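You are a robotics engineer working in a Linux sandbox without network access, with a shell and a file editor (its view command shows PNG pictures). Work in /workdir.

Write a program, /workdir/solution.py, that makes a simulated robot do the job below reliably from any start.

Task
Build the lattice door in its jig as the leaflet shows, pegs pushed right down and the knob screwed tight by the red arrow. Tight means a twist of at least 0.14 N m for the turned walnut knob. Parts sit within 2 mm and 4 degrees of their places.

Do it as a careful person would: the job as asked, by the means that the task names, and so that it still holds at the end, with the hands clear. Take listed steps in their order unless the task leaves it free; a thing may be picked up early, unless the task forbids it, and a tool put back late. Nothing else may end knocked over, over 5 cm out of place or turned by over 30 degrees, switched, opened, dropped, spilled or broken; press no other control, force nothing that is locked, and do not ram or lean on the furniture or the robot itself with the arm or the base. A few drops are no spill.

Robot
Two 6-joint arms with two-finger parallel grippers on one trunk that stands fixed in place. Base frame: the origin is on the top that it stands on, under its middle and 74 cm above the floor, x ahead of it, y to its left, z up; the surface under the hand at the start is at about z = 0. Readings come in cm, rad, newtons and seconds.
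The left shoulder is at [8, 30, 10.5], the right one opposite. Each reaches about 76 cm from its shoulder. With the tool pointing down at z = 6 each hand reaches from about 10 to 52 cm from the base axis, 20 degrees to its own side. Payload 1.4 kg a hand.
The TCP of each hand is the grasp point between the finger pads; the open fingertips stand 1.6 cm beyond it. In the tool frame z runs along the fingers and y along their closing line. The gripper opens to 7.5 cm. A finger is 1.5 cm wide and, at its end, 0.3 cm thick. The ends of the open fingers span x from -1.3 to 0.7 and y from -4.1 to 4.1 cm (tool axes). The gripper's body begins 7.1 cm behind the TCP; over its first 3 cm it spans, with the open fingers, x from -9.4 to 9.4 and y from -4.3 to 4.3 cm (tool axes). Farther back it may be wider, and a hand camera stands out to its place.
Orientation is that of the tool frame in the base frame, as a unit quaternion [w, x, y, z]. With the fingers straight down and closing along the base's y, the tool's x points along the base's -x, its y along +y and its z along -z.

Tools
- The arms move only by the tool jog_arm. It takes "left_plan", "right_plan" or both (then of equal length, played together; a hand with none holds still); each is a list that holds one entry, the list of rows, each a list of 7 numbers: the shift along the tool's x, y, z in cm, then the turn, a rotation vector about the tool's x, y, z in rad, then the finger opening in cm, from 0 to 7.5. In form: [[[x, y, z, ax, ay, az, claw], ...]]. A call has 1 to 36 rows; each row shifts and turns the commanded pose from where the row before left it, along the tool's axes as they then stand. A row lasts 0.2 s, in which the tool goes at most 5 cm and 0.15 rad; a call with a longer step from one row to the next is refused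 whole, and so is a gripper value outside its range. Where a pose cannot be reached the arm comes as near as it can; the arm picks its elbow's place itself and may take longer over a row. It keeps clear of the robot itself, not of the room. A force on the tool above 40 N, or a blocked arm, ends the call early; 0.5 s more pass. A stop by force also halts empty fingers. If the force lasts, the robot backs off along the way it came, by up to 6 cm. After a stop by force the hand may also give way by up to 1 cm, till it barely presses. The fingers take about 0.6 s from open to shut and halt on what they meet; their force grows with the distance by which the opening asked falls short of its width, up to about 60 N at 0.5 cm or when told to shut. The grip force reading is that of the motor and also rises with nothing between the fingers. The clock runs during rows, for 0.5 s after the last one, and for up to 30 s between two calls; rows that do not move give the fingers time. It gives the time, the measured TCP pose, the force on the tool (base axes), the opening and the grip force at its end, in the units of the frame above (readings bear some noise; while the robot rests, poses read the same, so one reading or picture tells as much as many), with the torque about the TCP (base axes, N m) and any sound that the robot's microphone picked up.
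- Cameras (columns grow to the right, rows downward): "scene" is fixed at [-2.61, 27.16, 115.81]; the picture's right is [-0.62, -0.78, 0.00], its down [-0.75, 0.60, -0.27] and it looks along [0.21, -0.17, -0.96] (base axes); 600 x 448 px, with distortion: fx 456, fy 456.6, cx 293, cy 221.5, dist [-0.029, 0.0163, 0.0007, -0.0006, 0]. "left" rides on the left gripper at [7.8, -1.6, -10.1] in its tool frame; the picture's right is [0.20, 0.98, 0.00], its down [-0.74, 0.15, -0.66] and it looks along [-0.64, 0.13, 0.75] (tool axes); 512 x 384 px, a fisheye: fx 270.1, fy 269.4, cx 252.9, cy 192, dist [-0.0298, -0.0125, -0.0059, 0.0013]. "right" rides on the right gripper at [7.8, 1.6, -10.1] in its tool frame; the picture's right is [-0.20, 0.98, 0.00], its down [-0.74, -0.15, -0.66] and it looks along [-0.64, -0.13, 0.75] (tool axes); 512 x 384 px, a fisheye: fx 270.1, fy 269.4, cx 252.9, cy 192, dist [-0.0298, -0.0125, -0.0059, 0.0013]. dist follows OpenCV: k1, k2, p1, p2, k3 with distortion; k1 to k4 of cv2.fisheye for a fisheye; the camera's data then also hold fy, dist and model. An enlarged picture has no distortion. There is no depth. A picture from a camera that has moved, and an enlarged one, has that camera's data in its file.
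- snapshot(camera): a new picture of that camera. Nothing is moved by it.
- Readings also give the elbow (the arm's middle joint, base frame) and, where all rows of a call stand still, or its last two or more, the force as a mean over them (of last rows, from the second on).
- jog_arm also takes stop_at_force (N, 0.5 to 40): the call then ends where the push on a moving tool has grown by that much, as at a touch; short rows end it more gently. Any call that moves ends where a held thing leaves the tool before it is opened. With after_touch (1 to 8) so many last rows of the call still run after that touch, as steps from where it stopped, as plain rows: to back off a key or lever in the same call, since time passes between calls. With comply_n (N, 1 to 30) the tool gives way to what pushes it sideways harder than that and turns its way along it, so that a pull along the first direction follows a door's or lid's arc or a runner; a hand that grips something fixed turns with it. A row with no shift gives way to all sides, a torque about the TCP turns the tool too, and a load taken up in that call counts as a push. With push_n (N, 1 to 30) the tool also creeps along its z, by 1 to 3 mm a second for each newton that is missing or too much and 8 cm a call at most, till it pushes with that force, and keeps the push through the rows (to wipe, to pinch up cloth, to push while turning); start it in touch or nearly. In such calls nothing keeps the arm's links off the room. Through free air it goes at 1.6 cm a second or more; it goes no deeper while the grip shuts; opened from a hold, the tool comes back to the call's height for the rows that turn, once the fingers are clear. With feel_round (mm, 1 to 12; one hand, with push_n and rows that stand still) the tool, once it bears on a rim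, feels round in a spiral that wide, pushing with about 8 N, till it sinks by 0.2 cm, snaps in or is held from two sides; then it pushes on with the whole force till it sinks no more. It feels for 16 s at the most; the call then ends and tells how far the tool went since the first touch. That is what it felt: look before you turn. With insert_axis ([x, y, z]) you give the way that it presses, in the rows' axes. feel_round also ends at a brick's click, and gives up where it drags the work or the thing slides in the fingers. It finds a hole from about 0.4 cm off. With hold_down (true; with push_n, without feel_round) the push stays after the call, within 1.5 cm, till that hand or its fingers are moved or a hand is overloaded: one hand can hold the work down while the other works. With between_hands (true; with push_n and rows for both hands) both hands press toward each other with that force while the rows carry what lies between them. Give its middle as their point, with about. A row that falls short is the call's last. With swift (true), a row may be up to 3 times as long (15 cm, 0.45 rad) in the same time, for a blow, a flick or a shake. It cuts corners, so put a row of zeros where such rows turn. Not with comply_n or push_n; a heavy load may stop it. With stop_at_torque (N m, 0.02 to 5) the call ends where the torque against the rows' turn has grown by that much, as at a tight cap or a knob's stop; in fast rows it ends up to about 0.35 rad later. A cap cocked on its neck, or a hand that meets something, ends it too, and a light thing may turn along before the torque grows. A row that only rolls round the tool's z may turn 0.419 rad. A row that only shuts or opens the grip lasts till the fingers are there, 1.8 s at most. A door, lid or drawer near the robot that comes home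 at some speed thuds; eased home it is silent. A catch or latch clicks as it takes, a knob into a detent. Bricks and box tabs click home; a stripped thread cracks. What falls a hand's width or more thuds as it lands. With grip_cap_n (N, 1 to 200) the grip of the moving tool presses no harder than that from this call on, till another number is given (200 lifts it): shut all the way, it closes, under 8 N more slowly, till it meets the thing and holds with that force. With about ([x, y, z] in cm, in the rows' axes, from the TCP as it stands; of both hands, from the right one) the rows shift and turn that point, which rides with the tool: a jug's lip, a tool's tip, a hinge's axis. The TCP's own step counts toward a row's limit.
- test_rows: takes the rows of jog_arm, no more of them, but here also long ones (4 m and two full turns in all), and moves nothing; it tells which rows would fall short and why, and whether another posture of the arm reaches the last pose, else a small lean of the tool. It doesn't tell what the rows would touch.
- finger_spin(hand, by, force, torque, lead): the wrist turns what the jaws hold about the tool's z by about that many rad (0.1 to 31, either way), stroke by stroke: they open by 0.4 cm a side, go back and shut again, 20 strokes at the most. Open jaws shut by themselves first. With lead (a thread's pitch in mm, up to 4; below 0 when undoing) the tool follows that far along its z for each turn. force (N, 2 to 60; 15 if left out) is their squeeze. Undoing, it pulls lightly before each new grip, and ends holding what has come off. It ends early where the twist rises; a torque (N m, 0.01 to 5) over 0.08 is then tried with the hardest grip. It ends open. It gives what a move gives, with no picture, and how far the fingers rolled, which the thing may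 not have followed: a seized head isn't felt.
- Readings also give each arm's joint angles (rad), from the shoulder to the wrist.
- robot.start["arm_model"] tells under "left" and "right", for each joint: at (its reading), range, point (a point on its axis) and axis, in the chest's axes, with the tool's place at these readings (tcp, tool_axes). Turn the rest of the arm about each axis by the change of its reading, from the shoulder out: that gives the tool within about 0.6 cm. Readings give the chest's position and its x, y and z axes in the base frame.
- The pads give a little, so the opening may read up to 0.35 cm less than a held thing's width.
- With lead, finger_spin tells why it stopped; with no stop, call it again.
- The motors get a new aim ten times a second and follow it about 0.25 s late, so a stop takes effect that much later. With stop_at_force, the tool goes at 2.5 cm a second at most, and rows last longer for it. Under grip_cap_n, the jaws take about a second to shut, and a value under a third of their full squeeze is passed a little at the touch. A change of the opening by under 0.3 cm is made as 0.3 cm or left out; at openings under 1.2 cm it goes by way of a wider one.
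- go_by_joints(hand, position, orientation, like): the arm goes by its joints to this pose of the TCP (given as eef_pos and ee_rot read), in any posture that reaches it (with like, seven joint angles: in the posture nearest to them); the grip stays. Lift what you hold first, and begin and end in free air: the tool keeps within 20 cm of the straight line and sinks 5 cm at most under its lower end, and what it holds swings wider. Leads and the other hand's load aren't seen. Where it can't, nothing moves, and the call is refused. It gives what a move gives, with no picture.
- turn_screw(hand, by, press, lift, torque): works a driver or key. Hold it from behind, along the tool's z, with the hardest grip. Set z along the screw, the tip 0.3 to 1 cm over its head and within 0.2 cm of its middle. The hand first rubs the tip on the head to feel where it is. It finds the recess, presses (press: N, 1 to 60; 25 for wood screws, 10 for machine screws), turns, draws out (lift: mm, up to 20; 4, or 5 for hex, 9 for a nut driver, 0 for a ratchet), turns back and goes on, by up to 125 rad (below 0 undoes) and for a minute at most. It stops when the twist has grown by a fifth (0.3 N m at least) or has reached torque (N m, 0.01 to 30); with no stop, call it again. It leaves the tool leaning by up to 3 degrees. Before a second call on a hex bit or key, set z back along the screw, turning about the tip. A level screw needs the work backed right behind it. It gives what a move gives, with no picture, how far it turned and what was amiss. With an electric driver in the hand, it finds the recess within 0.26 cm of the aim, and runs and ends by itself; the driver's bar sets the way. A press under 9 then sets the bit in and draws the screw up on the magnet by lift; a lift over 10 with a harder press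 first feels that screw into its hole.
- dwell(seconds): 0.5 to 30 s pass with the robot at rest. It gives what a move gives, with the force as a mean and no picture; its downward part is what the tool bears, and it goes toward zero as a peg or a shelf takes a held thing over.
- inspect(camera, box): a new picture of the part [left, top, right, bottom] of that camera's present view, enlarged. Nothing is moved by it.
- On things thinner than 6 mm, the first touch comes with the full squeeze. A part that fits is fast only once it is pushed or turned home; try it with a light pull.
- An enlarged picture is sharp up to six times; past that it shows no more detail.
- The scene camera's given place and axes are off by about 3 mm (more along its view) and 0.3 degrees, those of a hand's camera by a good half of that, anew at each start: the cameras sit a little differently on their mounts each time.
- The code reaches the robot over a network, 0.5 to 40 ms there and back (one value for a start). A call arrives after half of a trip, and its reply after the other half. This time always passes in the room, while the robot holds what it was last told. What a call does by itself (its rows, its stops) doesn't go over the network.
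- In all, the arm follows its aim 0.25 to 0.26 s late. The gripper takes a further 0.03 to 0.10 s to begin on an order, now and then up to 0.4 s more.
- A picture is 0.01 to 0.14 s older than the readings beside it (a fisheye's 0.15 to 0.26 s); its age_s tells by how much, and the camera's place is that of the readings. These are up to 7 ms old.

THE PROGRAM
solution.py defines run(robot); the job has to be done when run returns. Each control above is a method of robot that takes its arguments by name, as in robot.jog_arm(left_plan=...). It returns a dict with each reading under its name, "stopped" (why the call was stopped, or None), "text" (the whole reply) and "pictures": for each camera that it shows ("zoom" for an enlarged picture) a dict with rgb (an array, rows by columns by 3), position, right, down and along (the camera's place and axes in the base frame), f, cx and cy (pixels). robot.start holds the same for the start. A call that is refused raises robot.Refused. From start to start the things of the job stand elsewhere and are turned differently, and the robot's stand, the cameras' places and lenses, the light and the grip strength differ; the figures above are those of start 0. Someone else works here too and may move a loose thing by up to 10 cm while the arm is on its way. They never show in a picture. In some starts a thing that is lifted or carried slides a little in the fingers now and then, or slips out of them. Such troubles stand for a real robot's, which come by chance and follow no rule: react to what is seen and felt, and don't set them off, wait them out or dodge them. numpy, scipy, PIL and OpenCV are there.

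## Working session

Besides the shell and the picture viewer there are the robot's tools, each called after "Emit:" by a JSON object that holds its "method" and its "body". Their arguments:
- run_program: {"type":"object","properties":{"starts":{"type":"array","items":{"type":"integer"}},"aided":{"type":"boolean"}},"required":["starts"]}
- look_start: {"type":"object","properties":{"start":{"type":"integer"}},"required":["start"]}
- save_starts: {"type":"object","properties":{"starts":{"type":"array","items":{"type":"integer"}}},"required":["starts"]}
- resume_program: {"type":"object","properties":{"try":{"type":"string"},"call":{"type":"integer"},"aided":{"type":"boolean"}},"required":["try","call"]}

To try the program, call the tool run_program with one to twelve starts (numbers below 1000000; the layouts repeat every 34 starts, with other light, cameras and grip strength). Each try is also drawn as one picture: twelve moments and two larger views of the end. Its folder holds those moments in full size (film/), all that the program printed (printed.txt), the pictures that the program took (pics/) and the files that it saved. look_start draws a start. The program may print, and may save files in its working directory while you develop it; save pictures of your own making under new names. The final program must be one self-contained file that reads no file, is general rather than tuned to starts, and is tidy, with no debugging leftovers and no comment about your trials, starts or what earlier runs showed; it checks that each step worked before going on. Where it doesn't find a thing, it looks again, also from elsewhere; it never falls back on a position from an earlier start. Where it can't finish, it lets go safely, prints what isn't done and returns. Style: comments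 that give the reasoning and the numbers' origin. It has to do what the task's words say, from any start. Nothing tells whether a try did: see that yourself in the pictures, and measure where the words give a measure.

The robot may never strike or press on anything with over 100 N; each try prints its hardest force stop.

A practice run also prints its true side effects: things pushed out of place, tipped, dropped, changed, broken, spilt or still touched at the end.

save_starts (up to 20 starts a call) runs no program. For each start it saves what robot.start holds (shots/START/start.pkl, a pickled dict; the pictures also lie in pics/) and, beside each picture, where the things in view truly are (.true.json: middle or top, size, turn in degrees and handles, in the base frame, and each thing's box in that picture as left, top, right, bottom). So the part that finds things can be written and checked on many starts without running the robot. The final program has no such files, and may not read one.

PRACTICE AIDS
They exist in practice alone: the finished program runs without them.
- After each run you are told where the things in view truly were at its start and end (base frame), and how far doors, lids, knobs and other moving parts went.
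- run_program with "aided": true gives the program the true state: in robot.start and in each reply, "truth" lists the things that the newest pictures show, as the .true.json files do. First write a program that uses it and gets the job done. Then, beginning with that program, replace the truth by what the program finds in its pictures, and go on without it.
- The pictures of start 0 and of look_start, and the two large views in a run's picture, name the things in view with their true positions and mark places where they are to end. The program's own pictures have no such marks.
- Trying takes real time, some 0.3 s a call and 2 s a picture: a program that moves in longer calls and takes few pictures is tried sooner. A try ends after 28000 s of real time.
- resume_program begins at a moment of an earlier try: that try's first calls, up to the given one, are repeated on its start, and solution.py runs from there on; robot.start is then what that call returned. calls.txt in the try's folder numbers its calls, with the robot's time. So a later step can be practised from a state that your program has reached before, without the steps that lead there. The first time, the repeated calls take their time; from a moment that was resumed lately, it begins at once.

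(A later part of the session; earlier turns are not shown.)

```bash
cd /workdir; cat parts/20_vision* 
```

```text
# ------------------------------------------------------------------------------------------------ vision

# Materials as log(R/G), log(G/B) with their scatter, and the range of log(G) about that of lit plywood.
# Adding 14 to the 8-bit values undoes the toe of the sRGB curve, so that shade leaves these ratios alone.
COLOURS = np.array([
    (-0.048, 0.028, 0.030, -1.40, -0.10),  # mat
    (0.040, 0.050, 0.040, -2.50, -0.80),  # black
    (-0.138, -0.057, 0.030, -0.70, 0.40),  # blue
    (0.163, 0.329, 0.040, -0.90, 0.35),  # plywood
    (0.273, 0.426, 0.045, -1.00, 0.30),  # beech
    (0.515, 0.415, 0.055, -1.40, -0.10),  # cherry
    (0.305, 0.230, 0.055, -2.00, -0.50),  # walnut
    (0.110, 0.205, 0.035, -0.60, 0.60),  # maple
    (0.028, 0.056, 0.030, -0.50, 0.80),  # white
    (0.220, 0.850, 0.120, -1.60, 0.50),  # brass
], np.float32)
# Side faces take on the colour of what lies beside them, so each material may partly pass for some others.
KIN = np.eye(OTHER + 1, dtype=np.float32)
KIN[MAPLE, [PLY, BEECH, WHITE]] = 0.35, 0.35, 0.5
KIN[WALNUT, [CHERRY, BLACK]] = 0.45, 0.25
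KIN[CHERRY, WALNUT] = 0.3


def chroma(rgb):
    return np.log(rgb + np.float32(14)) @ np.array([[1, 0, 0], [-1, 1, 1], [0, -1, 0]], np.float32)


class Palette:
    """Tells materials apart for one camera, whose cast and gain are taken from the jig's plywood and panel."""

    def __init__(self):
        self.offset, self.gain, self.doubt = np.array([0, 0, math.log(150)], np.float32), 1.0, 2.0

    def learn(self, plywood, panel):
        plywood, panel = chroma(plywood), chroma(panel)
        span = COLOURS[PLY, :2] - COLOURS[BLUE, :2]
        self.gain = float((plywood - panel)[:2] @ span / (span @ span))
        middle = (plywood + panel)[:2] / 2 - self.gain * (COLOURS[PLY, :2] + COLOURS[BLUE, :2]) / 2
        self.offset, self.doubt = np.array([*middle, plywood[2]], np.float32), 1.0

    def shares(self, rgb):
        """The likelihood of each material, along a new last axis."""
        c = (chroma(rgb) - self.offset)[..., None]
        hue = (c[..., 0, :] / self.gain - COLOURS[:, 0]) ** 2 + (c[..., 1, :] / self.gain - COLOURS[:, 1]) ** 2
        light = np.maximum(np.maximum(COLOURS[:, 3] - c[..., 2, :], c[..., 2, :] - COLOURS[:, 4]), 0)
        misfit = (hue / COLOURS[:, 2] ** 2 + (light / 0.12) ** 2) / self.doubt ** 2
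        weight = (1 + misfit / 8) ** -5
        weight = np.concatenate([weight, np.full_like(weight[..., :1], 0.002)], axis=-1)
        return weight / weight.sum(axis=-1, keepdims=True)


def shaded(eye, points, balls):
    """Which points lie behind one of these spheres as seen from an eye."""
    rays, hidden = points - eye, np.zeros(len(points), bool)
    lengths = np.linalg.norm(rays, axis=1)
    for ball, radius in zip(balls[:, :3] - eye, balls[:, 3]):
        ahead = np.clip(rays @ ball / lengths, 0, lengths)
        hidden |= (ball @ ball + ahead * (ahead - 2 * rays @ ball / lengths) < radius ** 2) & (ahead > 0)
    return hidden


class View:
    """A picture without distortion, the pose of its camera, and the bodies of the robot that block it."""

    def __init__(self, picture, camera, palette, blockers=()):
        self.rgb, self.f = picture["rgb"], picture["f"]
        self.centre = np.array([picture["cx"], picture["cy"]])
        self.camera, self.palette, self.blockers = camera, palette, list(blockers)
        self.size, self.balls = np.array(self.rgb.shape[1::-1]), np.zeros((0, 4))

    def project(self, points):
        local = apply(inv(self.camera), points)
        return self.centre + self.f * local[..., :2] / np.maximum(local[..., 2:], 0.1)

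    def inside(self, pixels, border=2):
        return np.all((pixels >= border) & (pixels <= self.size - 1 - border), axis=-1)

    def rays(self, pixels):
        flat = (np.asarray(pixels, float) - self.centre) / self.f
        return unit(flat @ self.camera[:3, :2].T + self.camera[:3, 2])

    def on_level(self, pixels, height):
        rays = self.rays(pixels)
        return self.camera[:3, 3] + rays * ((height - self.camera[2, 3]) / np.minimum(rays[..., 2:], -0.02))

    def hidden(self, points, bodies=()):
        """Which points are behind one of the bodies, each a (shape, pose, margin), or behind the robot."""
        hidden = shaded(self.camera[:3, 3], points, self.balls)
        for shape, where, margin in itertools.chain(bodies, self.blockers):
            back = inv(where)
            hidden |= shape.hides(apply(back, self.camera[:3, 3]), apply(back, points), margin)
        return hidden

    def colours(self, pixels, blur=0.0):
        image = cv2.GaussianBlur(self.rgb, (0, 0), blur) if blur else self.rgb
        grid = np.ascontiguousarray(pixels, np.float32)
        return cv2.remap(image.astype(np.float32), grid, None, cv2.INTER_LINEAR, borderMode=cv2.BORDER_REPLICATE)


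class Trace:
    """The edge samples of some bodies that show in one view, and how they slide across themselves in the
    picture when all the bodies move by a small twist in a given frame."""

    def __init__(self, view, bodies, frame, others):
        eye, found = view.camera[:3, 3], []
        for number, (shape, where) in enumerate(bodies):
            rows = shape.rows
            sight = unit(apply(inv(where), eye) - rows[:, :3])
            one, other = np.sum(rows[:, 6:9] * sight, axis=1), np.sum(rows[:, 9:12] * sight, axis=1)
            outline = ((one > 0) != (other > 0)) & ~shape.hollow
            # A crease beside a face that is seen almost edge-on merges with the outline next to it.
            crease = np.where(shape.hollow, np.sum(shape.hollow_face * sight, axis=1), np.minimum(one, other)) > 0.08
            shows = outline | (crease & ~shape.smooth)
            rows, axes = rows[shows], where[:3, :3].T
            found.append(np.column_stack([apply(where, rows[:, :3]), rows[:, 3:6] @ axes,
                                          (rows[:, 6:9] + rows[:, 9:12]) @ axes, rows[:, 12], outline[shows],
                                          np.full(len(rows), number), np.flatnonzero(shows)]))
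        found = np.vstack(found)
        found = found[view.inside(view.project(found[:, :3]), 3)]
        found = found[~view.hidden(found[:, :3], [(shape, where, -0.01) for shape, where in bodies] + list(others))]
        self.view, self.points, self.pixels = view, found[:, :3], view.project(found[:, :3])
        self.material, self.body, self.row = (found[:, k].astype(int) for k in (9, 11, 12))
        self.outline = found[:, 10] > 0
        along = (view.project(self.points + 0.01 * found[:, 3:6]) - self.pixels) * 100
        self.length = np.linalg.norm(along, axis=1)
        self.weight = np.minimum(self.length / 4, 1)  # samples less than 4 px apart tell the same thing
        self.along = unit(along)
        across = self.along[:, ::-1] * [1, -1]
        local = apply(inv(view.camera), self.points)
        push = np.column_stack([across, -np.sum(across * local[:, :2], axis=1) / local[:, 2]]) * view.f / local[:, 2:]
        push = push @ view.camera[:3, :3].T
        outward = np.where(np.sum(push * found[:, 6:9], axis=1) < 0, -1.0, 1.0)[:, None]
        self.across, push = across * outward, push * outward @ frame[:3, :3]
        self.slide = np.hstack([push, np.cross(apply(inv(frame), self.points), push)])

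    def read(self, stride, reach):
        """Along each sample's normal, from -reach to reach strides: the size of the colour step, and a
        response from 0 to 1 that tells how much the place looks like this edge of this material."""
        steps = np.arange(-reach - 2, reach + 3) * stride
        sideways = self.along * np.clip(self.length / 4, 0.5, 1.5 * stride)[:, None]
        grid = self.pixels[:, None] + steps[:, None] * self.across[:, None]
        grid = np.vstack([grid - sideways[:, None], grid, grid + sideways[:, None]])
        colour = self.view.colours(grid, 0.5 * stride if stride > 1 else 0).reshape(3, -1, len(steps), 3).mean(axis=0)
        own = (self.view.palette.shares(colour) @ KIN[self.material, :, None])[..., 0]
        within, beyond = own[:, :-4], own[:, 4:]
        self.step = np.linalg.norm(colour[:, 3:-1] - colour[:, 1:-3], axis=2)
        contrast = self.step / (colour[:, 2:-2].mean(axis=2) + 30)
        edge = contrast ** 2 / (contrast ** 2 + 0.12 ** 2)
        crest = self.step / (cv2.dilate(self.step, np.ones((1, 3))) + 1e-6)
        edge *= crest ** 2
        fits = np.where(self.outline[:, None], within * (1 - 0.5 * beyond), 0.8 * np.sqrt(within * beyond))
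        fits[self.material == OTHER] = 0.7
        self.response = edge * (0.15 + 0.85 * fits)


class Fit:
    """The result of match: the motion found, its covariance, and how well the edges then agree."""

    def __init__(self, motion, covariance=None, score=0.0, support=0.0, traces=()):
        self.motion, self.covariance, self.score, self.support, self.traces = motion, covariance, score, support, traces
        self.sound = score > 0.16 + 4 / (support + 1)  # few samples agree by chance more easily


def search(slide, response, weight, mean, covariance, rng):
    """The twist that puts the most samples on edges: a cross-entropy search, then a sweep along each main
    axis, since the few samples that fix a long part along its length count little in the search."""
    count, width = response.shape
    start = np.arange(count) * width
    root = np.linalg.cholesky(covariance)
    slide, weighted = (slide @ root).astype(np.float32), (response * weight[:, None]).astype(np.float32)
    centre = np.linalg.solve(root, mean)

    def merit(tries, table):
        index = np.clip(tries.astype(np.float32) @ slide.T + width / 2, 0, width - 1).astype(np.int32)
        return table.ravel()[index + start].sum(axis=1) - 0.15 * np.sum((tries - centre) ** 2, axis=1)

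    best, spread = np.zeros(6), np.eye(6)
    for blur in (1.6, 1.3, 1.0, 0.8):
        table = cv2.GaussianBlur(weighted, (9, 1), blur) * blur
        tries = np.vstack([np.zeros(6), best, best + rng.standard_normal((300, 6)) @ spread.T])
        elite = tries[np.argsort(-merit(tries, table))[:20]]
        best = elite[0]
        spread = np.linalg.cholesky((elite - best).T @ (elite - best) / len(elite) + 1e-4 * np.eye(6))
    for axis in np.tile(np.linalg.eigh(slide.T @ slide)[1].T[::-1], (2, 1)):
        tries = best + np.linspace(-1, 1, 41)[:, None] ** 3 * 3 * axis
        best = tries[np.argmax(merit(tries, table))]
    return root @ best


def polish(traces, reach, mean, covariance, start):
    """Robust least squares on the nearest edge crests, found to a fraction of a pixel. Blur makes dark things
    look slimmer and bright ones stouter, so a seventh unknown lets the whole outline swell."""
    slide, step, response, weight, outline = (np.concatenate([getattr(t, name) for t in traces])
                                              for name in ("slide", "step", "response", "weight", "outline"))
    left, here, right = step[:, :-2], step[:, 1:-1], step[:, 2:]
    crests = np.arange(1 - reach, reach) + 0.5 * (left - right) / np.minimum(left - 2 * here + right, -1e-6)
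    strength = np.where((here >= left) & (here > right), response[:, 1:-1], 0)
    slide, mean, found = np.column_stack([slide, outline]), np.append(mean, 0), np.append(start, 0)
    prior, each = block_diag(np.linalg.inv(covariance), 1 / 0.3 ** 2), np.arange(len(slide))
    for width in (1.5, 1.2, 0.9, 0.7, 0.6, 0.6):
        pull = strength * np.exp(-0.5 * ((crests - (slide @ found)[:, None]) / width) ** 2)
        nearest = pull.argmax(axis=1)
        # A good crest is true to 0.4 px; twice that allows for errors that do not average out along an edge.
        trust = weight * pull[each, nearest] / 0.8 ** 2
        information = slide.T @ (trust[:, None] * slide) + prior
        found = np.linalg.solve(information, slide.T @ (trust * crests[each, nearest]) + prior @ mean)
    agreed = (strength * np.exp(-0.5 * (crests - (slide @ found)[:, None]) ** 2)).max(axis=1)
    for trace, share in zip(traces, np.split(agreed, np.cumsum([len(t.weight) for t in traces])[:-1])):
        trace.agreed = share
    for trace, b in zip(traces, np.split(crests[each, nearest] - slide @ found, np.cumsum([len(t.weight) for t in traces])[:-1])): trace.miss, trace.swell = b, found[6]  #DBG
    return found[:6], np.linalg.inv(information)[:6, :6], float(agreed @ weight), float(weight.sum())


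def match(views, bodies, frame, doubt, others=()):
    """Find the common motion of the bodies, each a (shape, pose), that lays their edges on those in the
    views. doubt holds the standard deviations (or the covariance) of that motion's twist in the given frame."""
    prior = np.diag(np.square(doubt)) if np.ndim(doubt) == 1 else doubt
    rng, total, window, result = np.random.default_rng(0), np.eye(4), prior, Fit(np.eye(4))
    settled = 0
    for _ in range(7):
        motion = frame @ total @ inv(frame)
        moved = [(shape, motion @ where) for shape, where in bodies]
        traces = [t for t in (Trace(view, moved, frame @ total, others) for view in views) if len(t.weight)]
        if sum(len(t.weight) for t in traces) < 6:
            return Fit(np.eye(4))
        slide = np.vstack([t.slide for t in traces])
        scatter = np.percentile(np.sqrt(np.sum(slide @ window * slide, axis=1)), 85)
        stride, mean = max(1.0, scatter / 5), -untwist(total)
        reach = 4 if settled else int(np.clip(3 * scatter / stride + 2, 5, 15))
        for trace in traces:
            trace.read(stride, reach)
        six = np.zeros(6)
        if not settled:
            six = search(slide / stride, np.vstack([t.response for t in traces]),
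                         np.concatenate([t.weight for t in traces]), mean if window is prior else six, window, rng)
        if stride > 1:
            # What is left to search is about a stride across the edges, and no more than before along them.
            left = np.linalg.inv(slide.T @ slide / len(slide) / (0.9 * stride) ** 2 + np.linalg.inv(window))
            total, window = total @ twist(six), (left + left.T) / 2
            continue
        six, covariance, agreed, weight = polish(traces, reach, mean, prior, six)
        total = total @ twist(six)
        result = Fit(frame @ total @ inv(frame), covariance, agreed / weight, weight, traces)
        settled += 1
        if np.abs(slide @ six).max() < 1.0 or settled > 2:
            break
        window = 0.01 * window if scatter > 0.5 else window
    return result
```

```bash
cd /workdir; cat parts/30_arm*
```

```text
# ---------------------------------------------------------------------------------------------- the arms

# Joint ranges and link lengths are those of robot.start["arm_model"], for an arm that stands straight up.
LOW = np.array([-2.58, -1.536, 0.035, -1.536, -1.536, -2.059])
HIGH = np.array([2.58, 2.059, 3.054, 1.536, 1.536, 2.059])
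UPPER_ARM, FOREARM, FOREARM_BEND, WRIST = 26.4, math.hypot(6, 24.5), math.atan2(6, 24.5), 7.4
HAND = np.array([4.4, 0, 16.63])
STIFFNESS = np.array([80, 80, 80, 10, 10, 10])  # N m for each rad that a joint is kept from its aim, as the readings show
FOLDED = np.array([0, -0.5, 2.05, 1.4, 0, 0])  # the hand drawn in, 16 cm above the bench


def forward(base, q):
    """The tool's pose at these joint angles, and the place and the axis of each joint."""
    out, side = np.array([math.cos(q[0]), math.sin(q[0]), 0]), np.array([-math.sin(q[0]), math.cos(q[0]), 0])
    pitches = np.array([q[1], q[1] + q[2] - FOREARM_BEND, q[1] + q[2] + q[3]])
    links = np.outer(np.sin(pitches), out) + np.outer(np.cos(pitches), Z)
    places = np.cumsum([base, 2 * out, UPPER_ARM * links[0], FOREARM * links[1], WRIST * links[2], 0 * Z], axis=0)
    front = math.cos(pitches[2]) * out - math.sin(pitches[2]) * Z
    axes = np.column_stack([front, side, links[2]]) @ rot(q[4] * X) @ rot(q[5] * Z)
    return pose(places[5] + axes @ HAND, axes), places, np.array([Z, side, side, side, front, axes[:, 2]])


def inverse(base, tool):
    """The joint angles for a pose of the tool, whatever their ranges; None beyond the links' reach."""
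    x, y, z = (tool[:3, 3] - tool[:3, :3] @ HAND - base).tolist()
    (ax, bx, cx), (ay, by, cy), (_, _, cz) = tool[:3, :3].tolist()
    turn = math.atan2(y, x)
    c, s = math.cos(turn), math.sin(turn)
    pitch = math.atan2(c * cx + s * cy, cz) % (2 * math.pi)
    r, z = math.hypot(x, y) - 2 - WRIST * math.sin(pitch), z - WRIST * math.cos(pitch)
    cosine = (r * r + z * z - UPPER_ARM ** 2 - FOREARM ** 2) / (2 * UPPER_ARM * FOREARM)
    if abs(cosine) > 1:
        return None
    bend = math.acos(cosine)
    shoulder = math.atan2(r, z) - math.atan2(FOREARM * math.sin(bend), UPPER_ARM + FOREARM * cosine)
    elbow = bend + FOREARM_BEND
    return np.array([turn, shoulder, elbow, pitch - shoulder - elbow, math.asin(min(1, max(-1, s * cx - c * cy))),
                     math.atan2(c * ay - s * ax, c * by - s * bx)])


def folded(q):
    return np.array([q[0], *FOLDED[1:5], q[5]])


def slack(q):
    """How far joint angles are from the ends of their ranges, or the elbow from stretched (0.1 for each cm)."""
    if q is None:
        return -1.0
    return min((q - LOW).min(), (HIGH - q).min(), 5.16 * (math.cos(0.08) - math.cos((q[2] - FOREARM_BEND) / 2)))


# Sections of a finger from its tip up: z, back x, front x, and its inner and outer y from the pad's plane.
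FINGER = np.array([(1.6, -0.39, 0.7, 0, 0.29), (-1.0, -3.16, 0.66, 0.064, 0.77),
                   (-3.5, -5.8, 0.75, 0.15, 1.8), (-5.3, -9.6, 0.8, 0.3, 2.7), (-7.0, -9.6, 0.8, 0.3, 2.7)])


def finger_shape(side, pieces, spacing):
    return Shape([Block([(x, side * y, z) for z, *xs, inner, outer in FINGER[k:k + 2] for x in xs
                         for y in (inner, outer)], BLACK) for k in range(pieces)], spacing=spacing)


def finger_spheres():
    spheres = []
    for z in (1.45, 1.05, 0.55, -0.05, -0.8, -1.7, -2.8, -4.2, -6.0):
        back, front, inner, outer = (np.interp(-z, -FINGER[:, 0], FINGER[:, k]) for k in range(1, 5))
        r = (outer - inner) / 2
        count = math.ceil((front - back) / max(0.45, 1.8 * r))
        spheres += [(x, inner + r, z, r) for x in np.linspace(back + r, front - r, count)]
    return np.array(spheres)


FINGER_SPHERES = finger_spheres()
FINGER_TIPS = {side: finger_shape(side, 1, 0.2) for side in (1, -1)}
FINGERS = {side: finger_shape(side, 4, 50) for side in (1, -1)}
# The plate that carries the fingers, the motor behind it, and the camera on its stick, all with some room.
PALM_SPHERES = np.array([(x, y, -7.5, 1.7) for x in np.linspace(-8.5, -0.4, 5) for y in np.linspace(-3.2, 3.2, 4)]
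                        + [(-4.4, 0, z, 3.7) for z in (-10.5, -13.5, -16.5)] + [(-8.5, 0, -9.8, 2)]
                        + [(x, 0, -11.5, 1.7) for x in (0, 2, 4, 6)] + [(8.5, y, -10.8, 2.1) for y in (-1.7, 1.7)])
PALM = Shape([box((-9.8, 0.9), (-4.5, 4.5), (-8.7, -6.2), BLACK), box((-7.6, -1.2), (-3.2, 3.2), (-22, -8.7), BLACK)],
             spacing=50)


def link_spheres(places, axes):
    """Spheres along the upper arm, the forearm, which starts 6 cm above the elbow, and the wrist with its motor."""
    _, shoulder, elbow, wrist, hand, _ = places
    knee = elbow + 6 * unit(rot((FOREARM_BEND - math.pi / 2) * axes[1]) @ (wrist - elbow))
    centres = [np.linspace(shoulder, elbow, 6)[3:], np.linspace(knee, wrist, 7), hand, hand - 5.5 * axes[4]]
    return np.column_stack([np.vstack(centres), [5.5, 5.5, 6] + [5] * 7 + [4.5, 4.2]])


# What makes the true pose differ from the readings, with standard deviations: offsets of the six joints,
# their sag under the hand's weight, their backlash, a shift of the base, a twist of the tool on its wrist,
# and a last twist for what all these miss, which holds only nearby. The sag is always downward.
ERRORS = np.array([0.04, 0.012, 0.015, 0.035, 0.03, 0.04] + [0.005] * 6 + [0.0008] * 6 + [2, 2, 0.7]
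                  + [0.1] * 3 + [0.003] * 3 + [0.09] * 3 + [0.004] * 3)
LAG = np.array([0.5, 0.5, 0.8, 0.02, 0.02, 0.02])  # the most by which friction keeps the tool from its aim
SAG = np.array([0] * 7 + [-0.004, -0.004, -0.005, -0.003] + [0] * 22)


class Trouble(Exception):
    """A step did not work out; the job looks again and tries anew."""


def reading_pose(reply, name):
    return pose(reply[name + "_eef_pos"], Rotation.from_quat(np.roll(reply[name + "_ee_rot"], -1)).as_matrix())


def camera_pose(picture):
    axes = np.column_stack([picture["right"], picture["down"], picture["along"]])
    return pose(picture["position"], Rotation.from_matrix(axes).as_matrix())


def carried(where, spheres):
    return np.column_stack([apply(where, spheres[:, :3]), spheres[:, 3]])


def raised(tool, by):
    """The tool drawn back along its pads, as steeply as can be."""
    return shifted(tool, by * unit(Z - tool[2, 1] * tool[:3, 1]))


def hand_spheres(opening):
    finger = FINGER_SPHERES + [0, opening / 2, 0, 0]
    return np.vstack([finger, finger * [1, -1, 1, 1], PALM_SPHERES])


class Arm:
    """One arm: what it was told, what it reads, and a Kalman filter's belief of where it truly is.
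    While it holds a part, load is the part's kind and hold its pose in the tool's frame."""

    def __init__(self, robot, name):
        self.robot, self.name, self.side = robot, name, 1 if name == "left" else -1
        self.base = np.array([6, 30 * self.side, 10.5])
        self.errors, self.covariance = SAG.copy(), np.diag(ERRORS ** 2)
        self.read = self.aim = reading_pose(robot.start, name)
        self.q, self.flank, self.lag = inverse(self.base, self.read), np.zeros(6), np.zeros(6)
        self.opening = self.width = robot.start[name + "_width"]
        self.lens = robot.start["pictures"][name]
        self.mount = self.given_mount = inv(self.read) @ camera_pose(self.lens)
        self.palette, self.reply = Palette(), robot.start
        self.load = self.hold = None
        self.astray, self.verdicts = False, {}  # whether its aim may differ from the robot's; what test_rows said

    # ---- where the arm truly is

    def model(self, q):
        """The tool's true pose at these readings, and how its twist depends on the errors."""
        tool, places, axes = forward(self.base, q)
        levers = np.cross(axes, apply(tool, (-4, 0, -9)) - places)[:, 2] / [30, 30, 30, 10, 10, 10]
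        bends = np.hstack([np.eye(6), np.diag(levers), np.diag(self.flank)])
        joints, base, fixed, local = np.split(self.errors, [18, 21, 27])
        tool, places, axes = forward(self.base + base, q + bends @ joints)
        tool = tool @ twist(fixed + local)
        back = np.kron(np.eye(2), tool[:3, :3].T)
        moves = back @ np.hstack([np.cross(axes, tool[:3, 3] - places), axes]).T
        return tool, np.hstack([moves @ bends, back[:, :3], np.eye(6), np.eye(6)])

    @property
    def tool(self):
        return self.model(self.q)[0]

    @property
    def foot(self):
        return self.base + self.errors[18:21]

    def reach(self, goal, spare=0.06):
        """Roughly the readings for a true pose, if the joints have that much to spare there; else None."""
        q = inverse(self.foot, goal)
        return None if q is None or slack(q - self.errors[:6]) < spare else q - self.errors[:6]

    def aim_for(self, goal):
        """The reading at which the tool is truly at the goal."""
        q = self.reach(goal, 0.01)
        for _ in range(2):
            if slack(q) < 0:
                raise Trouble(f"the {self.name} hand cannot reach its goal")
            aim = forward(self.base, q)[0] @ inv(self.model(q)[0]) @ goal
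            q = inverse(self.base, aim)
        return aim

    def note(self, read):
        """Take in a new reading; the local error fades with the way that the tool has gone."""
        distance, angle = gap(read, self.read)
        keep = np.ones(len(ERRORS))
        keep[-6:] = math.exp(-(distance + 20 * angle) / 12)
        self.errors = self.errors * keep
        self.covariance = self.covariance * np.outer(keep, keep) + np.diag(ERRORS ** 2 * (1 - keep ** 2))
        q = inverse(self.base, read)
        if q is not None:
            self.flank = np.clip(self.flank + (q - self.q) / 0.003, -1, 1)
            self.q = q
        self.read = read

    def locate(self, views, bodies, others=(), unsure=0):
        """Correct the belief from views, all taken here, of bodies whose places are known, or known but for
        the covariance unsure (in the tool's frame). The fit's motion is what is left for the bodies."""
        tool, slope = self.model(self.q)
        prior = slope @ self.covariance @ slope.T + unsure
        fit = match(views, bodies, tool, 2 * prior + np.diag([0.05] * 3 + [0.002] * 3) ** 2, others)
        if not fit.sound:
            return None
        noise = fit.covariance + np.diag([0.003] * 3 + [0.0002] * 3) ** 2
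        gain = self.covariance @ slope.T @ np.linalg.inv(prior + noise)
        self.errors = self.errors + gain @ untwist(inv(tool) @ inv(fit.motion) @ tool)
        self.covariance = self.covariance - gain @ slope @ self.covariance
        self.covariance = (self.covariance + self.covariance.T) / 2
        fit.motion = self.tool @ inv(tool) @ fit.motion
        for view in views:
            view.camera, view.blockers[:3] = self.tool @ self.mount, self.bodies()
        return fit

    def spheres(self, q, opening=None, loaded=True):
        """Spheres that fill the arm and its load at these readings."""
        tool, places, axes = forward(self.foot, q + self.errors[:6])
        spheres = [carried(tool, hand_spheres(self.width if opening is None else opening)), link_spheres(places, axes)]
        if loaded and self.load:
            spheres.append(carried(tool @ self.hold, self.load.spheres))
        return np.vstack(spheres)

    def trunk(self, q):
        """Spheres along the base and the upper arm, as they block the arm's own view."""
        places = forward(self.foot, q + self.errors[:6])[1]
        centres = np.vstack([self.foot - np.outer((8.5, 5.5, 2.5), Z), np.linspace(places[1], places[2], 8)])
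        return np.column_stack([centres, [4.2] * 3 + [5, 5] + [4.4] * 5 + [6]])

    def bodies(self):
        """The hand as it blocks a view."""
        tool = self.tool
        return [(FINGERS[side], tool @ pose(side * self.width / 2 * Y), 0.12) for side in (1, -1)] + [(PALM, tool, 0.5)]

    # ---- moving

    def took(self, reply):
        """Take in a call's reply. Where the call ended early or fell short, the aim is about where the tool is."""
        self.reply, self.width = reply, reply[self.name + "_width"]
        self.note(reading_pose(reply, self.name))
        if reply["stopped"]:
            log("  STOP", self.name, reply["stopped"][:200])  #DBG
        if "out of reach" in reply["text"]: log("  SHORT", self.name, self.q, reply["text"].split("out of reach")[1].splitlines()[0][34:160])  #DBG
        if reply["stopped"] or "out of reach" in reply["text"]:
            self.aim, self.astray = self.read, True
        return reply

    def check(self, reply):
        if self.took(reply)["stopped"]:
            raise Trouble(f"the {self.name} arm was stopped: {reply['stopped']}")
        if self.load and self.width < 0.15:
            raise Trouble(f"the {self.load.name} has slipped out")

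    def play(self, aims=(), opening=None, rest=1, **options):
        """Send one row for each aim, and then rows that stand still."""
        self.opening = float(np.clip(self.opening if opening is None else opening, 0, 7.5))
        aims = list(aims)
        aims += [aims[-1] if aims else self.aim] * rest
        for first in range(0, len(aims), 36):
            some = aims[first:first + 36]
            rows = [untwist(inv(a) @ b).tolist() + [self.opening] for a, b in zip([self.aim] + some, some)]
            reply = self.robot.jog_arm(**{self.name + "_plan": [rows]}, **options)
            self.aim = some[-1]
            self.check(reply)

    def move(self, goal, step=1.0):
        """Take the tool to a true pose along a straight line, a step (cm) in each row."""
        self.play(line(self.aim, self.aim_for(goal), step))

    def rise(self, by):
        """Draw the tool out; at the end of its reach, nearer to the base as well."""
        goal, inward = raised(self.tool, by), unit((self.foot - self.tool[:3, 3]) * [1, 1, 0])
        ways = (shifted(goal, k * inward) for k in sorted(np.arange(-6, 6.1, 0.5), key=abs))
        self.move(next((way for way in ways if self.reach(way, 0.03) is not None), goal))

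    def glide(self, goals, pushes=None, **options):
        """Go through true poses, a row for each, with the aim ahead of the tool by the lag of the joints. Each
        may have a push (a point of the tool, a force), for which the joints are wound up like springs."""
        aims = [pose(aim[:3, 3] + self.lag[:3], rot(self.lag[3:]) @ aim[:3, :3]) for aim in map(self.aim_for, goals)]
        for k, (point, force) in enumerate(pushes or ()):
            q = inverse(self.base, aims[k])
            if q is not None:
                _, places, axes = forward(self.base, q)
                torques = np.cross(axes, apply(aims[k], point) - places) @ force / 100
                aims[k] = forward(self.base, q + torques / STIFFNESS)[0]
        self.play(line(self.aim, aims[0], 0.6) + aims[1:], **options)

    def steer(self, goal, gain=0.6):
        """Go to a true pose nearby, and learn a share of the lag. The joints stick and slip by a millimetre, so
        to make up for all of each miss would only scatter the tool more."""
        self.glide([goal])
        lag = np.append(self.aim[:3, 3] - self.read[:3, 3], rotvec(self.aim[:3, :3] @ self.read[:3, :3].T))
        self.lag += gain * (np.clip(lag, -LAG, LAG) - self.lag)

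    def settle(self, goal, within, tries):
        for _ in range(tries):
            if np.abs(untwist(inv(self.tool) @ goal) * [1, 1, 1, 8, 8, 8]).max() > within:
                self.steer(goal)

    def objection(self, postures):
        """What the robot, which keeps its own distance from itself, has against going through these postures."""
        ways = [np.linspace(a, b, 1 + 36 // (len(postures) - 1))[1:] for a, b in zip(postures, postures[1:])]
        aims = [forward(self.base, q)[0] for q in np.vstack(ways)]
        rows = [untwist(inv(a) @ b).tolist() + [self.opening] for a, b in zip([self.aim] + aims, aims)]
        try:
            text = self.robot.test_rows(**{self.name + "_plan": [rows]})["text"]
        except self.robot.Refused as refusal:
            return str(refusal)
        return text if "short" in text else ""

    def allowed(self, q):
        """Whether the robot lets the hand come so near to its body. It never minds beyond 22 cm from an axis."""
        tool, key = forward(self.base, q)[0], tuple(np.round(q / 0.02))
        if cdist(apply(tool, [(0, 0, 0), (-4.4, 0, -10)])[:, :2], [self.base[:2], (-2, 0)]).min() > 22:
            return True
        if key not in self.verdicts:
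            self.verdicts[key] = "body" not in self.objection([self.q, folded(q), q - 0.15 * np.eye(6)[1], q])
        return self.verdicts[key]

    def swing(self, postures, opening=None):
        """Go through these joint angles at up to 4 cm or 0.135 rad in a row, easing in and out."""
        fine = np.vstack([np.linspace(a, b, 12)[:-1] for a, b in zip(postures, postures[1:])] + [postures[-1]])
        tools = [forward(self.base, q)[0] for q in fine]
        steps = [np.max(np.divide(gap(a, b), (4, 0.135))) for a, b in zip(tools, tools[1:])]
        way = np.cumsum([0] + steps) + 1e-9 * np.arange(len(fine))
        speeds = np.minimum(1, 0.35 * np.arange(1, math.ceil(way[-1]) + 3))
        marks = np.cumsum(speeds * speeds[::-1])
        marks *= way[-1] / marks[-1]
        self.lag = np.zeros(6)
        self.play((forward(self.base, [np.interp(mark, way, q) for q in fine.T])[0] for mark in marks), opening)
        # Rows are relative, so each one that ends early shifts the robot's aim from ours for good. A move by
        # joints to the same pose, being absolute, puts that right. Friction alone leaves up to 0.6 cm and 0.015 rad.
        if self.astray or max(np.divide(gap(tools[-1], self.read), (0.7, 0.018))) > 1:
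            log("  SYNC", self.name, self.astray, deg(untwist(inv(tools[-1]) @ self.read)))  #DBG
            reply = self.robot.go_by_joints(
                hand=self.name, position=tools[-1][:3, 3].tolist(), like=np.insert(postures[-1], 2, 0).tolist(),
                orientation=np.roll(Rotation.from_matrix(tools[-1][:3, :3]).as_quat(), 1).tolist())
            self.aim, self.astray = tools[-1], False
            self.check(reply)

    # ---- seeing

    def look(self, points=None):
        """An enlarged picture that takes in these points, as far as the lens allows, or else a wide one."""
        flat = np.array([[-0.95, -1.55], [0.95, 0.35]])
        if points is not None:
            local = apply(inv(self.tool @ self.mount), points)
            flat = np.clip(local[:, :2] / np.maximum(local[:, 2:], 1), [-1.1, -1.7], [1.1, 0.6])
        middle = np.maximum((flat.min(axis=0) + flat.max(axis=0)) / 2, -0.82)
        half = max(np.abs(flat - middle).max(), 0.14)
        # The enlargement is a square about the box, so a flat box gives its middle and its width.
        ends = middle + [[-half, 0], [half, 0]]
        radius = np.linalg.norm(ends, axis=1, keepdims=True)
        bent = np.polyval([*self.lens["dist"][::-1], 1], np.arctan(radius) ** 2) * np.arctan(radius)
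        pixels = ends / (radius + 1e-9) * bent * self.lens["f"] + [self.lens["cx"], self.lens["cy"]]
        height, width = self.lens["rgb"].shape[:2]
        (left, right), row = np.clip(pixels[:, 0], 0, width), float(np.clip(pixels[:, 1].mean(), 0, height - 2))
        picture = self.robot.inspect(camera=self.name, box=[float(left), row, float(right), row + 2])["pictures"]["zoom"]
        self.note(camera_pose(picture) @ inv(self.given_mount))
        return View(picture, self.tool @ self.mount, self.palette, self.bodies())

    def find_mount(self):
        """Learn how the camera sits on the hand from the outlines of the open fingertips."""
        view = self.look(apply(self.tool, [(0, side * 5.2, z) for side in (1, -1) for z in (-1, 2)]))
        tool, view.blockers = self.tool, []
        tips = [(FINGER_TIPS[side], tool @ pose(side * self.width / 2 * Y)) for side in (1, -1)]
        fit = match([view], tips, tool, [0.2] * 3 + [0.003] * 3)
        dump("mount", view, fit)  #DBG
        if fit.score > 0.12:
            self.mount = inv(tool) @ inv(fit.motion) @ tool @ self.mount
        log(self.name, "mount %.2f" % fit.score, deg(untwist(self.mount @ inv(self.given_mount))))  #DBG
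        return fit.score > 0.12
```

```bash
cd /workdir; cat parts/40_bench* parts/60_handling*
```

```text
# --------------------------------------------------------------------------------------------- the bench

# The bench's top about the jig, which is screwed to its middle. Walls stand behind its far and left edges.
BENCH_X, BENCH_Y = (-37, 39), (-59, 59)


class Thing:
    """A part that has been seen."""

    def __init__(self, kind, where):
        self.kind, self.pose = kind, where

    @property
    def place(self):
        return self.pose[:3, 3]

    def boxes(self):
        stud = [(self.pose @ pose(1.2 * Z), (0.3, 0.3, 0.4))] if self.kind is STUDDED else []
        return [(self.pose, self.kind.half)] + stud


def block_boxes(shape, where):
    return [(where @ pose((b.corners.max(axis=0) + b.corners.min(axis=0)) / 2), np.ptp(b.corners, axis=0) / 2)
            for b in shape.blocks]


def distance_between(spheres, others):
    return (cdist(spheres[:, :3], others[:, :3]) - spheres[:, 3:] - others[:, 3]).min()


class Room:
    """Boxes, each a (pose, half sizes), and spheres that an arm has to keep off."""

    def __init__(self, boxes, spheres=np.zeros((0, 4))):
        self.back = np.array([inv(where)[:3] for where, _ in boxes], np.float32)
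        self.halves, self.spheres = np.array([half for _, half in boxes], np.float32)[..., None], spheres

    def clearance(self, spheres):
        local = np.abs(self.back[..., :3] @ spheres[:, :3].T.astype(np.float32) + self.back[..., 3:]) - self.halves
        distance = np.sqrt(np.sum(np.maximum(local, 0) ** 2, axis=1)) + np.minimum(local.max(axis=1), 0)
        least = (distance - spheres[:, 3]).min()
        if len(self.spheres):
            least = min(least, distance_between(self.spheres, spheres))
        return float(least)

    def heights(self, points):
        """The height of the boxes' tops over these points, each box taken as if it were level."""
        heights = np.zeros(len(points))
        for back, half in zip(self.back, self.halves[..., 0]):
            middle, up = -back[:, :3].T @ back[:, 3], np.abs(back[:, 2])
            near = np.flatnonzero(np.abs(points[:, :2] - middle[:2]).max(axis=1) < np.linalg.norm(half))
            local = (points[near, :2] - middle[:2]) @ back[:, :2].T
            near = near[np.all((np.abs(local) <= half) | (up > 0.7), axis=1)]
            heights[near] = np.maximum(heights[near], middle[2] + up @ half)
        return heights


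def framing(arm, tool, points):
    """What it costs to have these points low in the picture, where the fingers are, or beyond its rim."""
    local = apply(inv(tool @ arm.mount), points)
    flat = local[:, :2] / local[:, 2:]
    return 0.6 * flat[:, 1].mean() + 3 * np.maximum(np.abs(flat - (0, -0.8)) - (0.85, 0.6), 0).max()


class Bench:
    """What is known to stand where, and the ways of the arms among it."""

    def __init__(self, robot):
        self.robot, self.arms = robot, [Arm(robot, "right"), Arm(robot, "left")]
        self.jig = self.tray = self.leaflet = None
        self.loose, self.placed = [], {}
        self.hints, self.surveys = [], 0  # places that need another look, and how often all was looked over
        self.misses, self.setbacks = [], 0  # places where taking failed, and troubles since the last part went in
        self.rng = np.random.default_rng(0)

    def other(self, arm):
        return self.arms[arm is self.arms[0]]

    def fixtures(self, combs=True):
        """The boxes of all that a loose part may rest on."""
        boxes = [(pose(-5 * Z), (300, 300, 5))]
        if self.jig is not None:
            boxes += block_boxes(JIG, self.jig)
        if self.tray is not None:
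            boxes += block_boxes(TRAY, self.tray)[:None if combs else 2]
        return boxes + [b for thing in self.placed.values() for b in thing.boxes()]

    def bodies(self, margin):
        """What is fixed or built in, as it blocks a view."""
        shapes = [(JIG, self.jig)] + [(thing.kind.shape, thing.pose) for thing in self.placed.values()]
        return [(shape, where, margin) for shape, where in shapes + [(TRAY, self.tray)] if where is not None]

    def room(self, arm, without=None, parked=False):
        """All that this arm has to keep off, but for one thing; the other arm as it stands, or once parked."""
        boxes = self.fixtures() + [b for thing in self.loose if thing is not without for b in thing.boxes()]
        feet = [a.foot * [1, 1, 0] for a in self.arms]
        for foot in feet:
            boxes += [(pose(foot), (4.4, 4.4, 16)), (pose(foot), (4, 10.5, 0.7))]
        pole = pose(np.mean(feet, axis=0) - [8, 1, 0])  # it stands between the arms on a round foot and slants back
        boxes += [(pole, (5.3, 5.3, 5)), (shifted(pole, -1.5 * X), (5, 4.5, 60))]
        if self.jig is None:
            boxes += [(pose(100 * X), (50, 300, 35)), (pose(89 * Y), (300, 50, 300))]  # keep near the middle
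        else:
            boxes += [(self.jig @ pose((BENCH_X[1] + 52) * X), (50, 300, 300)),
                      (self.jig @ pose((BENCH_Y[1] + 51.5) * Y), (300, 50, 300))]
            # Till the leaflet is found, it may be anywhere behind the jig.
            boxes.append(self.leaflet or (self.jig @ pose((37, 5, 0)), (20, 40, 35)))
        other = self.other(arm)
        return Room(boxes, other.spheres(self.home(other) if parked else other.q) + [0, 0, 0, 0.5])

    def route(self, arm, end, room):
        """Postures from here to the end between which the way is free: straight, lifted or drawn in, or else
        along two trees of random postures that are grown from both ends till they meet."""
        start = inverse(arm.base, arm.aim)
        needed = min(1.2, *(room.clearance(arm.spheres(q)) - 0.3 for q in (start, end)))

        def free(a, b):
            count = math.ceil(np.abs(b - a) @ [45, 45, 35, 20, 20, 12] / 2.5) + 1
            return all(room.clearance(arm.spheres(q)) > needed for q in np.linspace(a, b, count))

        def lifted(q, by):
            return q - by * np.eye(6)[1]

        def candidates():
            yield from [[]] + [[lifted((start + end) / 2, by)] for by in (0.1, 0.25)]
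            yield from ([lifted(start, by), lifted(end, by)] for by in (0.12, 0.3))
            yield from ([folded(start)], [folded(end)], [folded(start), folded(end)])
            yield [lifted(start, 0.2), folded(start), folded(end), lifted(end, 0.2)]
            trees = [[start]], [[end]]
            for _ in range(250):
                via = self.rng.dirichlet((1, 1, 1)) @ [start, end, folded(start)]
                via += self.rng.normal(0, [0.4, 0.25, 0.25, 0.2, 0.2, 0.5])
                ways = [min(tree, key=lambda way: np.abs(way[-1] - via).sum()) for tree in trees]
                joined = [slack(via) > 0.1 and free(via, way[-1]) for way in ways]
                if all(joined):
                    log("  RRT", arm.name, _, len(ways[0]), len(ways[1]))  #DBG
                    yield ways[0][1:] + [via] + ways[1][:0:-1]
                else:
                    for tree, way in itertools.compress(zip(trees, ways), joined):
                        tree.append(way + [via])

        ways = ([start, *way, end] for way in candidates())
        for postures in itertools.islice((way for way in ways if all(map(free, way, way[1:]))), 16):
            objection = arm.objection(postures)
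            if not objection:
                return postures
            log("  OBJECTION", len(postures), objection[:150])  #DBG
            if "no clear posture" in objection:
                break
        raise Trouble(f"there is no free way for the {arm.name} arm")

    def travel(self, arm, goal, opening=None):
        """Take the tool through free air to a true pose, with the other arm out of the way."""
        self.park(self.other(arm))
        arm.swing(self.route(arm, inverse(arm.base, arm.aim_for(goal)), self.room(arm)), opening)

    def home(self, arm):
        """Folded, and turned outward if the jig lies on this arm's side, where there is room for that."""
        outward = self.jig is not None and arm.side * self.jig[1, 3] > 0
        return FOLDED + outward * arm.side * 0.8 * np.eye(6)[0]

    def park(self, arm):
        if np.abs(arm.q - self.home(arm)).max() > 0.1:
            arm.swing(self.route(arm, self.home(arm), self.room(arm)))

    def vantages(self, arm, points, distance, side=Z):
        """Poses of the tool, with their postures, in which the camera has some points about that far off.
        Views from near the given side that have all points clear of the hand and the arm come first."""
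        found, points = [], np.reshape(points, (-1, 3))
        for yaw, lean, cant, row in itertools.product(np.arange(12) * math.pi / 6, np.arange(-0.4, 0.81, 0.2),
                                                      (-0.5, -0.25, 0, 0.25, 0.5), (-0.65, -0.35)):
            sight = arm.mount[:3, :3] @ unit(np.array([0, row, 1]))
            axes = rot(yaw * Z) @ DOWN @ rot(-lean * Y) @ rot(cant * X)
            tool = pose(points.mean(axis=0) - axes @ (arm.mount[:3, 3] + distance * sight), axes)
            q = arm.reach(tool, 0.1) if tool[2, 3] > 7 else None
            if q is not None:
                cost = 2 * math.acos(min(1.0, -side @ axes @ sight)) + 0.12 * np.abs(q - arm.q).sum() + framing(arm, tool, points)
                if np.linalg.norm(points - arm.foot, axis=1).min() < 25:
                    cost += 4 * shaded(apply(tool, arm.mount[:3, 3]), points, arm.trunk(q)).mean()
                found.append((cost, tool, q))
        return [entry[1:] for entry in sorted(found, key=lambda entry: entry[0])]

    def go_to_one(self, arm, choices, shun=None):
        """Go to the first of these vantages that is free: with the other arm parked, or else clear of the spheres
        through which it is going to move."""
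        if shun is None:
            self.park(self.other(arm))
        room = self.room(arm)
        for tool, q in choices:
            spheres = arm.spheres(q)
            if room.clearance(spheres) > 2 and (shun is None or distance_between(spheres, shun) > 3.5):
                try:
                    postures = self.route(arm, inverse(arm.base, arm.aim_for(tool)), room)
                except Trouble:
                    continue
                arm.swing(postures)
                return True
        return False

    def view(self, arm, points=None):
        """A picture in which the arms count as blocking."""
        view, other = arm.look(points), self.other(arm)
        balls = other.spheres(other.q, loaded=False)
        view.balls = np.vstack([balls[balls[:, 3] > 1.5] + [0, 0, 0, 0.5], other.trunk(other.q), arm.trunk(arm.q)])
        view.blockers += other.bodies()
        keep_view(arm, view)  #DBG
        return view


# ------------------------------------------------------------------------------- taking and putting down

HOVER = 4.0  # height over a grip from which a hand takes its last look and comes down
SPARES = (2.0, 1.0, 0.55)  # by how much the fingers open wider than a part: amply, or else more narrowly
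STEEP = -0.58  # the tool's z has to point down this much, or the palm meets the bench


def stance(arm, room, kind, where, grip, spare):
    """The tool's pose in which this arm has that grip on a part at this pose, with room to open; or None."""
    tools, options = where @ kind.twins @ grip.tool, []
    for tool in tools[tools[:, 2, 2] < STEEP]:
        q = arm.reach(tool, 0.12)
        above = None if q is None else arm.reach(raised(tool, HOVER), 0.1)
        if above is not None:
            options.append((0.2 * abs(q[5]) - min(slack(q), 0.5), tool, q, above))
    for _, tool, q, above in sorted(options, key=lambda option: option[0]):
        openings = (min(grip.width + share * spare, 7.8) for share in (1.3, 0.6, 0))
        if all(room.clearance(arm.spheres(q, opening, False)) > -0.05 for opening in openings):
            if arm.allowed(q) and arm.allowed(above):
                return tool
    return None


def close_ups(bench, arm, kind, where):
    """A view of the part as far as it lies ahead of the fingers, and for a long part a nearer one too."""
    points = carried(inv(arm.tool) @ where, kind.spheres)[:, :3]
    views = []
    for far in (30, 5)[:1 + (kind.half[0] > 5)]:
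        ahead = points[(points[:, 0] > min(-2.5, points[:, 0].max() - 3)) & (points[:, 0] < max(far, points[:, 0].min() + 4))]
        views.append(bench.view(arm, np.vstack([apply(arm.tool, ahead + 2 * way) for way in (X, Y, -X, -Y)])))
    return views


def sight(bench, arm, thing, doubt):
    """Fit a loose part anew. It still rests on the same ground, so it tells the hand's height too."""
    views = close_ups(bench, arm, thing.kind, thing.pose)
    before = arm.tool  #DBG
    fit = arm.locate(views, [(thing.kind.shape, thing.pose)], bench.bodies(-0.25), looseness(arm, thing, doubt))
    dump("sight", views[0], fit)  #DBG
    if fit is None:
        raise Trouble(f"the {thing.kind.name} is not where it was")
    log("  sight %.2f %d" % (fit.score, fit.support), deg(untwist(inv(thing.pose) @ fit.motion @ thing.pose)), "arm", (arm.tool - before)[:3, 3])  #DBG
    moved = fit.motion @ thing.pose
    if thing.kind.round:  # its turn about its own axis does not show
        moved[:3, :3] = swung(thing.pose[:3, 2], moved[:3, 2]) @ thing.pose[:3, :3]
    thing.pose = moved


def squared(kind, hold):
    """A hold as the shut pads leave it: the part midway between them, and square to them."""
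    axes = hold[:3, :3]
    if kind.round:
        now, then = axes[:, 2], unit(axes[:, 2] * [1, 0, 1])
    else:
        now = axes[:, np.abs(axes[1]).argmax()]
        then = np.sign(now[1]) * Y
    square = pose(1.1 * Z, swung(now, then)) @ pose(-1.1 * Z) @ hold
    return shifted(square, -square[1, 3] * Y)


def measure_hold(bench, arm, views=None, doubt=1.0):
    """Fit the held part. It may have slid or tipped between the pads, but hardly in any other way."""
    kind, tool = arm.load, arm.tool
    views = views or close_ups(bench, arm, kind, tool @ arm.hold)
    fit = match(views, [(kind.shape, tool @ arm.hold)], tool @ pose(1.1 * Z),
                np.multiply([0.12, 0.04, 0.1, 0.012, 0.03, 0.012], doubt), bench.bodies(-0.03))
    for view in views: dump("hold", view, fit)  #DBG
    hold = inv(tool) @ fit.motion @ tool @ arm.hold
    log("  hold %.2f %d" % (fit.score, fit.support), deg(untwist(pose(-1.1 * Z) @ hold @ inv(arm.hold) @ pose(1.1 * Z))), "sd", fit.covariance is not None and deg(np.sqrt(np.diag(fit.covariance))))  #DBG
    if not fit.sound:
        return False
    arm.hold = hold
    return True


def close_on(bench, arm, thing, grip, grasp, press=0.0):
    """From the hover, come down on a part till the tool has the pose grasp in the part's frame, and shut. With
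    press, the hand is aimed that much lower, so that fingertips that should skim the ground surely do."""
    sight(bench, arm, thing, 0.4)
    arm.steer(raised(thing.pose @ grasp, 1.7))
    sight(bench, arm, thing, 0.1)
    for height in (0.6, 0):
        arm.steer(raised(thing.pose @ grasp, height))
    if gap(arm.tool, thing.pose @ grasp)[0] > 0.5:
        raise Trouble(f"the fingers met something beside the {thing.kind.name}")
    arm.settle(thing.pose @ grasp, 0.08, 3)
    log("  grasp miss", deg(untwist(inv(thing.pose @ grasp) @ arm.tool)), "sag", (arm.aim - arm.read)[:3, 3], press)  #DBG
    if press:
        arm.glide([shifted(thing.pose @ grasp, -press * Z)])
    arm.play(opening=0, rest=2)
    width = (grip.after or grip).width
    log("  width", arm.width, width, arm.reply[arm.name + "_finger_force"])  #DBG
    # The pads give, so the opening reads a little under the part's width.
    if not max(0.15, width - 0.4) < arm.width < width + 0.1:
        arm.play(opening=grip.width + SPARES[1], rest=2)
        raise Trouble(f"the fingers did not get the {thing.kind.name} squarely")
    arm.load, arm.hold = thing.kind, squared(thing.kind, inv(arm.tool) @ thing.pose)


def take(bench, arm, thing, grip, spare):
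    """Pick a loose part up, and learn how it sits in the fingers. If that fails, its place needs a look."""
    kind = thing.kind
    tool = stance(arm, bench.room(arm, thing, parked=True), kind, thing.pose, grip, spare)
    tips, underside = ((spheres @ [0, 0, 1, -1]).min() for spheres in (
        carried(tool, hand_spheres(grip.width + spare)), carried(thing.pose, kind.spheres)))
    bench.misses.append(thing.place)
    bench.travel(arm, raised(tool, HOVER), grip.width + spare)
    bench.loose.remove(thing)
    bench.hints.append(thing.place)
    close_on(bench, arm, thing, grip, inv(thing.pose) @ tool, 0.3 * (tips < underside + 0.15 and kind is not KNOB))
    arm.rise(HOVER + 0.5)
    if not (measure_hold(bench, arm, doubt=1 + 2 * bool(grip.after)) or measure_hold(bench, arm, doubt=3) or kind is PEG):
        raise Trouble(f"the {kind.name} is not to be seen in the fingers")
    bench.hints.pop()
    bench.misses.pop()


def let_go(arm, spare):
    """Open the fingers and draw them out."""
    arm.load = arm.hold = None
    arm.play(opening=arm.width + spare + 0.1, rest=2)
    arm.rise(HOVER + 0.5)


def carry_over(bench, arm, grip, where, height=HOVER):
    """Carry the held part to above this pose, which it then has in place of any twin."""
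    kind = arm.load
    tool = stance(arm, bench.room(arm, parked=True), kind, where, grip, SPARES[2])
    if tool is None:
        raise Trouble(f"there is no room to put the {kind.name} down")
    arm.hold = min(arm.hold @ kind.twins, key=lambda hold: gap(tool @ hold, where)[1])
    bench.travel(arm, shifted(where, height * Z) @ inv(arm.hold))


def set_down(bench, arm, grip, where):
    """Put the held part on the mat. The arm is soft, so aiming 0.2 cm too low just makes sure of the touch."""
    carry_over(bench, arm, grip, where)
    measure_hold(bench, arm, doubt=1.5)
    for height in (1.5, 0.4, -0.2):
        arm.steer(shifted(where, height * Z) @ inv(arm.hold))
    log("  set down", deg(untwist(inv(where) @ arm.tool @ arm.hold)))  #DBG
    bench.loose.append(Thing(arm.load, shifted(where, (arm.tool @ arm.hold - where)[:3, 3] * [1, 1, 0])))
    let_go(arm, SPARES[0])


def hand_over(bench, giver, held, where, grip):
    """Let the other hand take the held part over in the air, with that grip."""
    kind, taker = giver.load, bench.other(giver)
    carry_over(bench, giver, held, where, 0)
    measure_hold(bench, giver, doubt=1.5)
    thing, room = Thing(kind, giver.tool @ giver.hold), bench.room(taker)
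    room.spheres = giver.spheres(giver.q, loaded=False) + [0, 0, 0, 0.2]
    tool = stance(taker, room, kind, thing.pose, grip, SPARES[0])
    if tool is None:
        raise Trouble(f"the {kind.name} has slid too far to be handed over")
    taker.swing(bench.route(taker, inverse(taker.base, taker.aim_for(raised(tool, HOVER))), bench.room(taker)), grip.width + SPARES[0])
    close_on(bench, taker, thing, grip, inv(thing.pose) @ tool)
    let_go(giver, SPARES[0])
    bench.park(giver)
    if not measure_hold(bench, taker, doubt=2):
        raise Trouble(f"the {kind.name} is not to be seen in the fingers")
```

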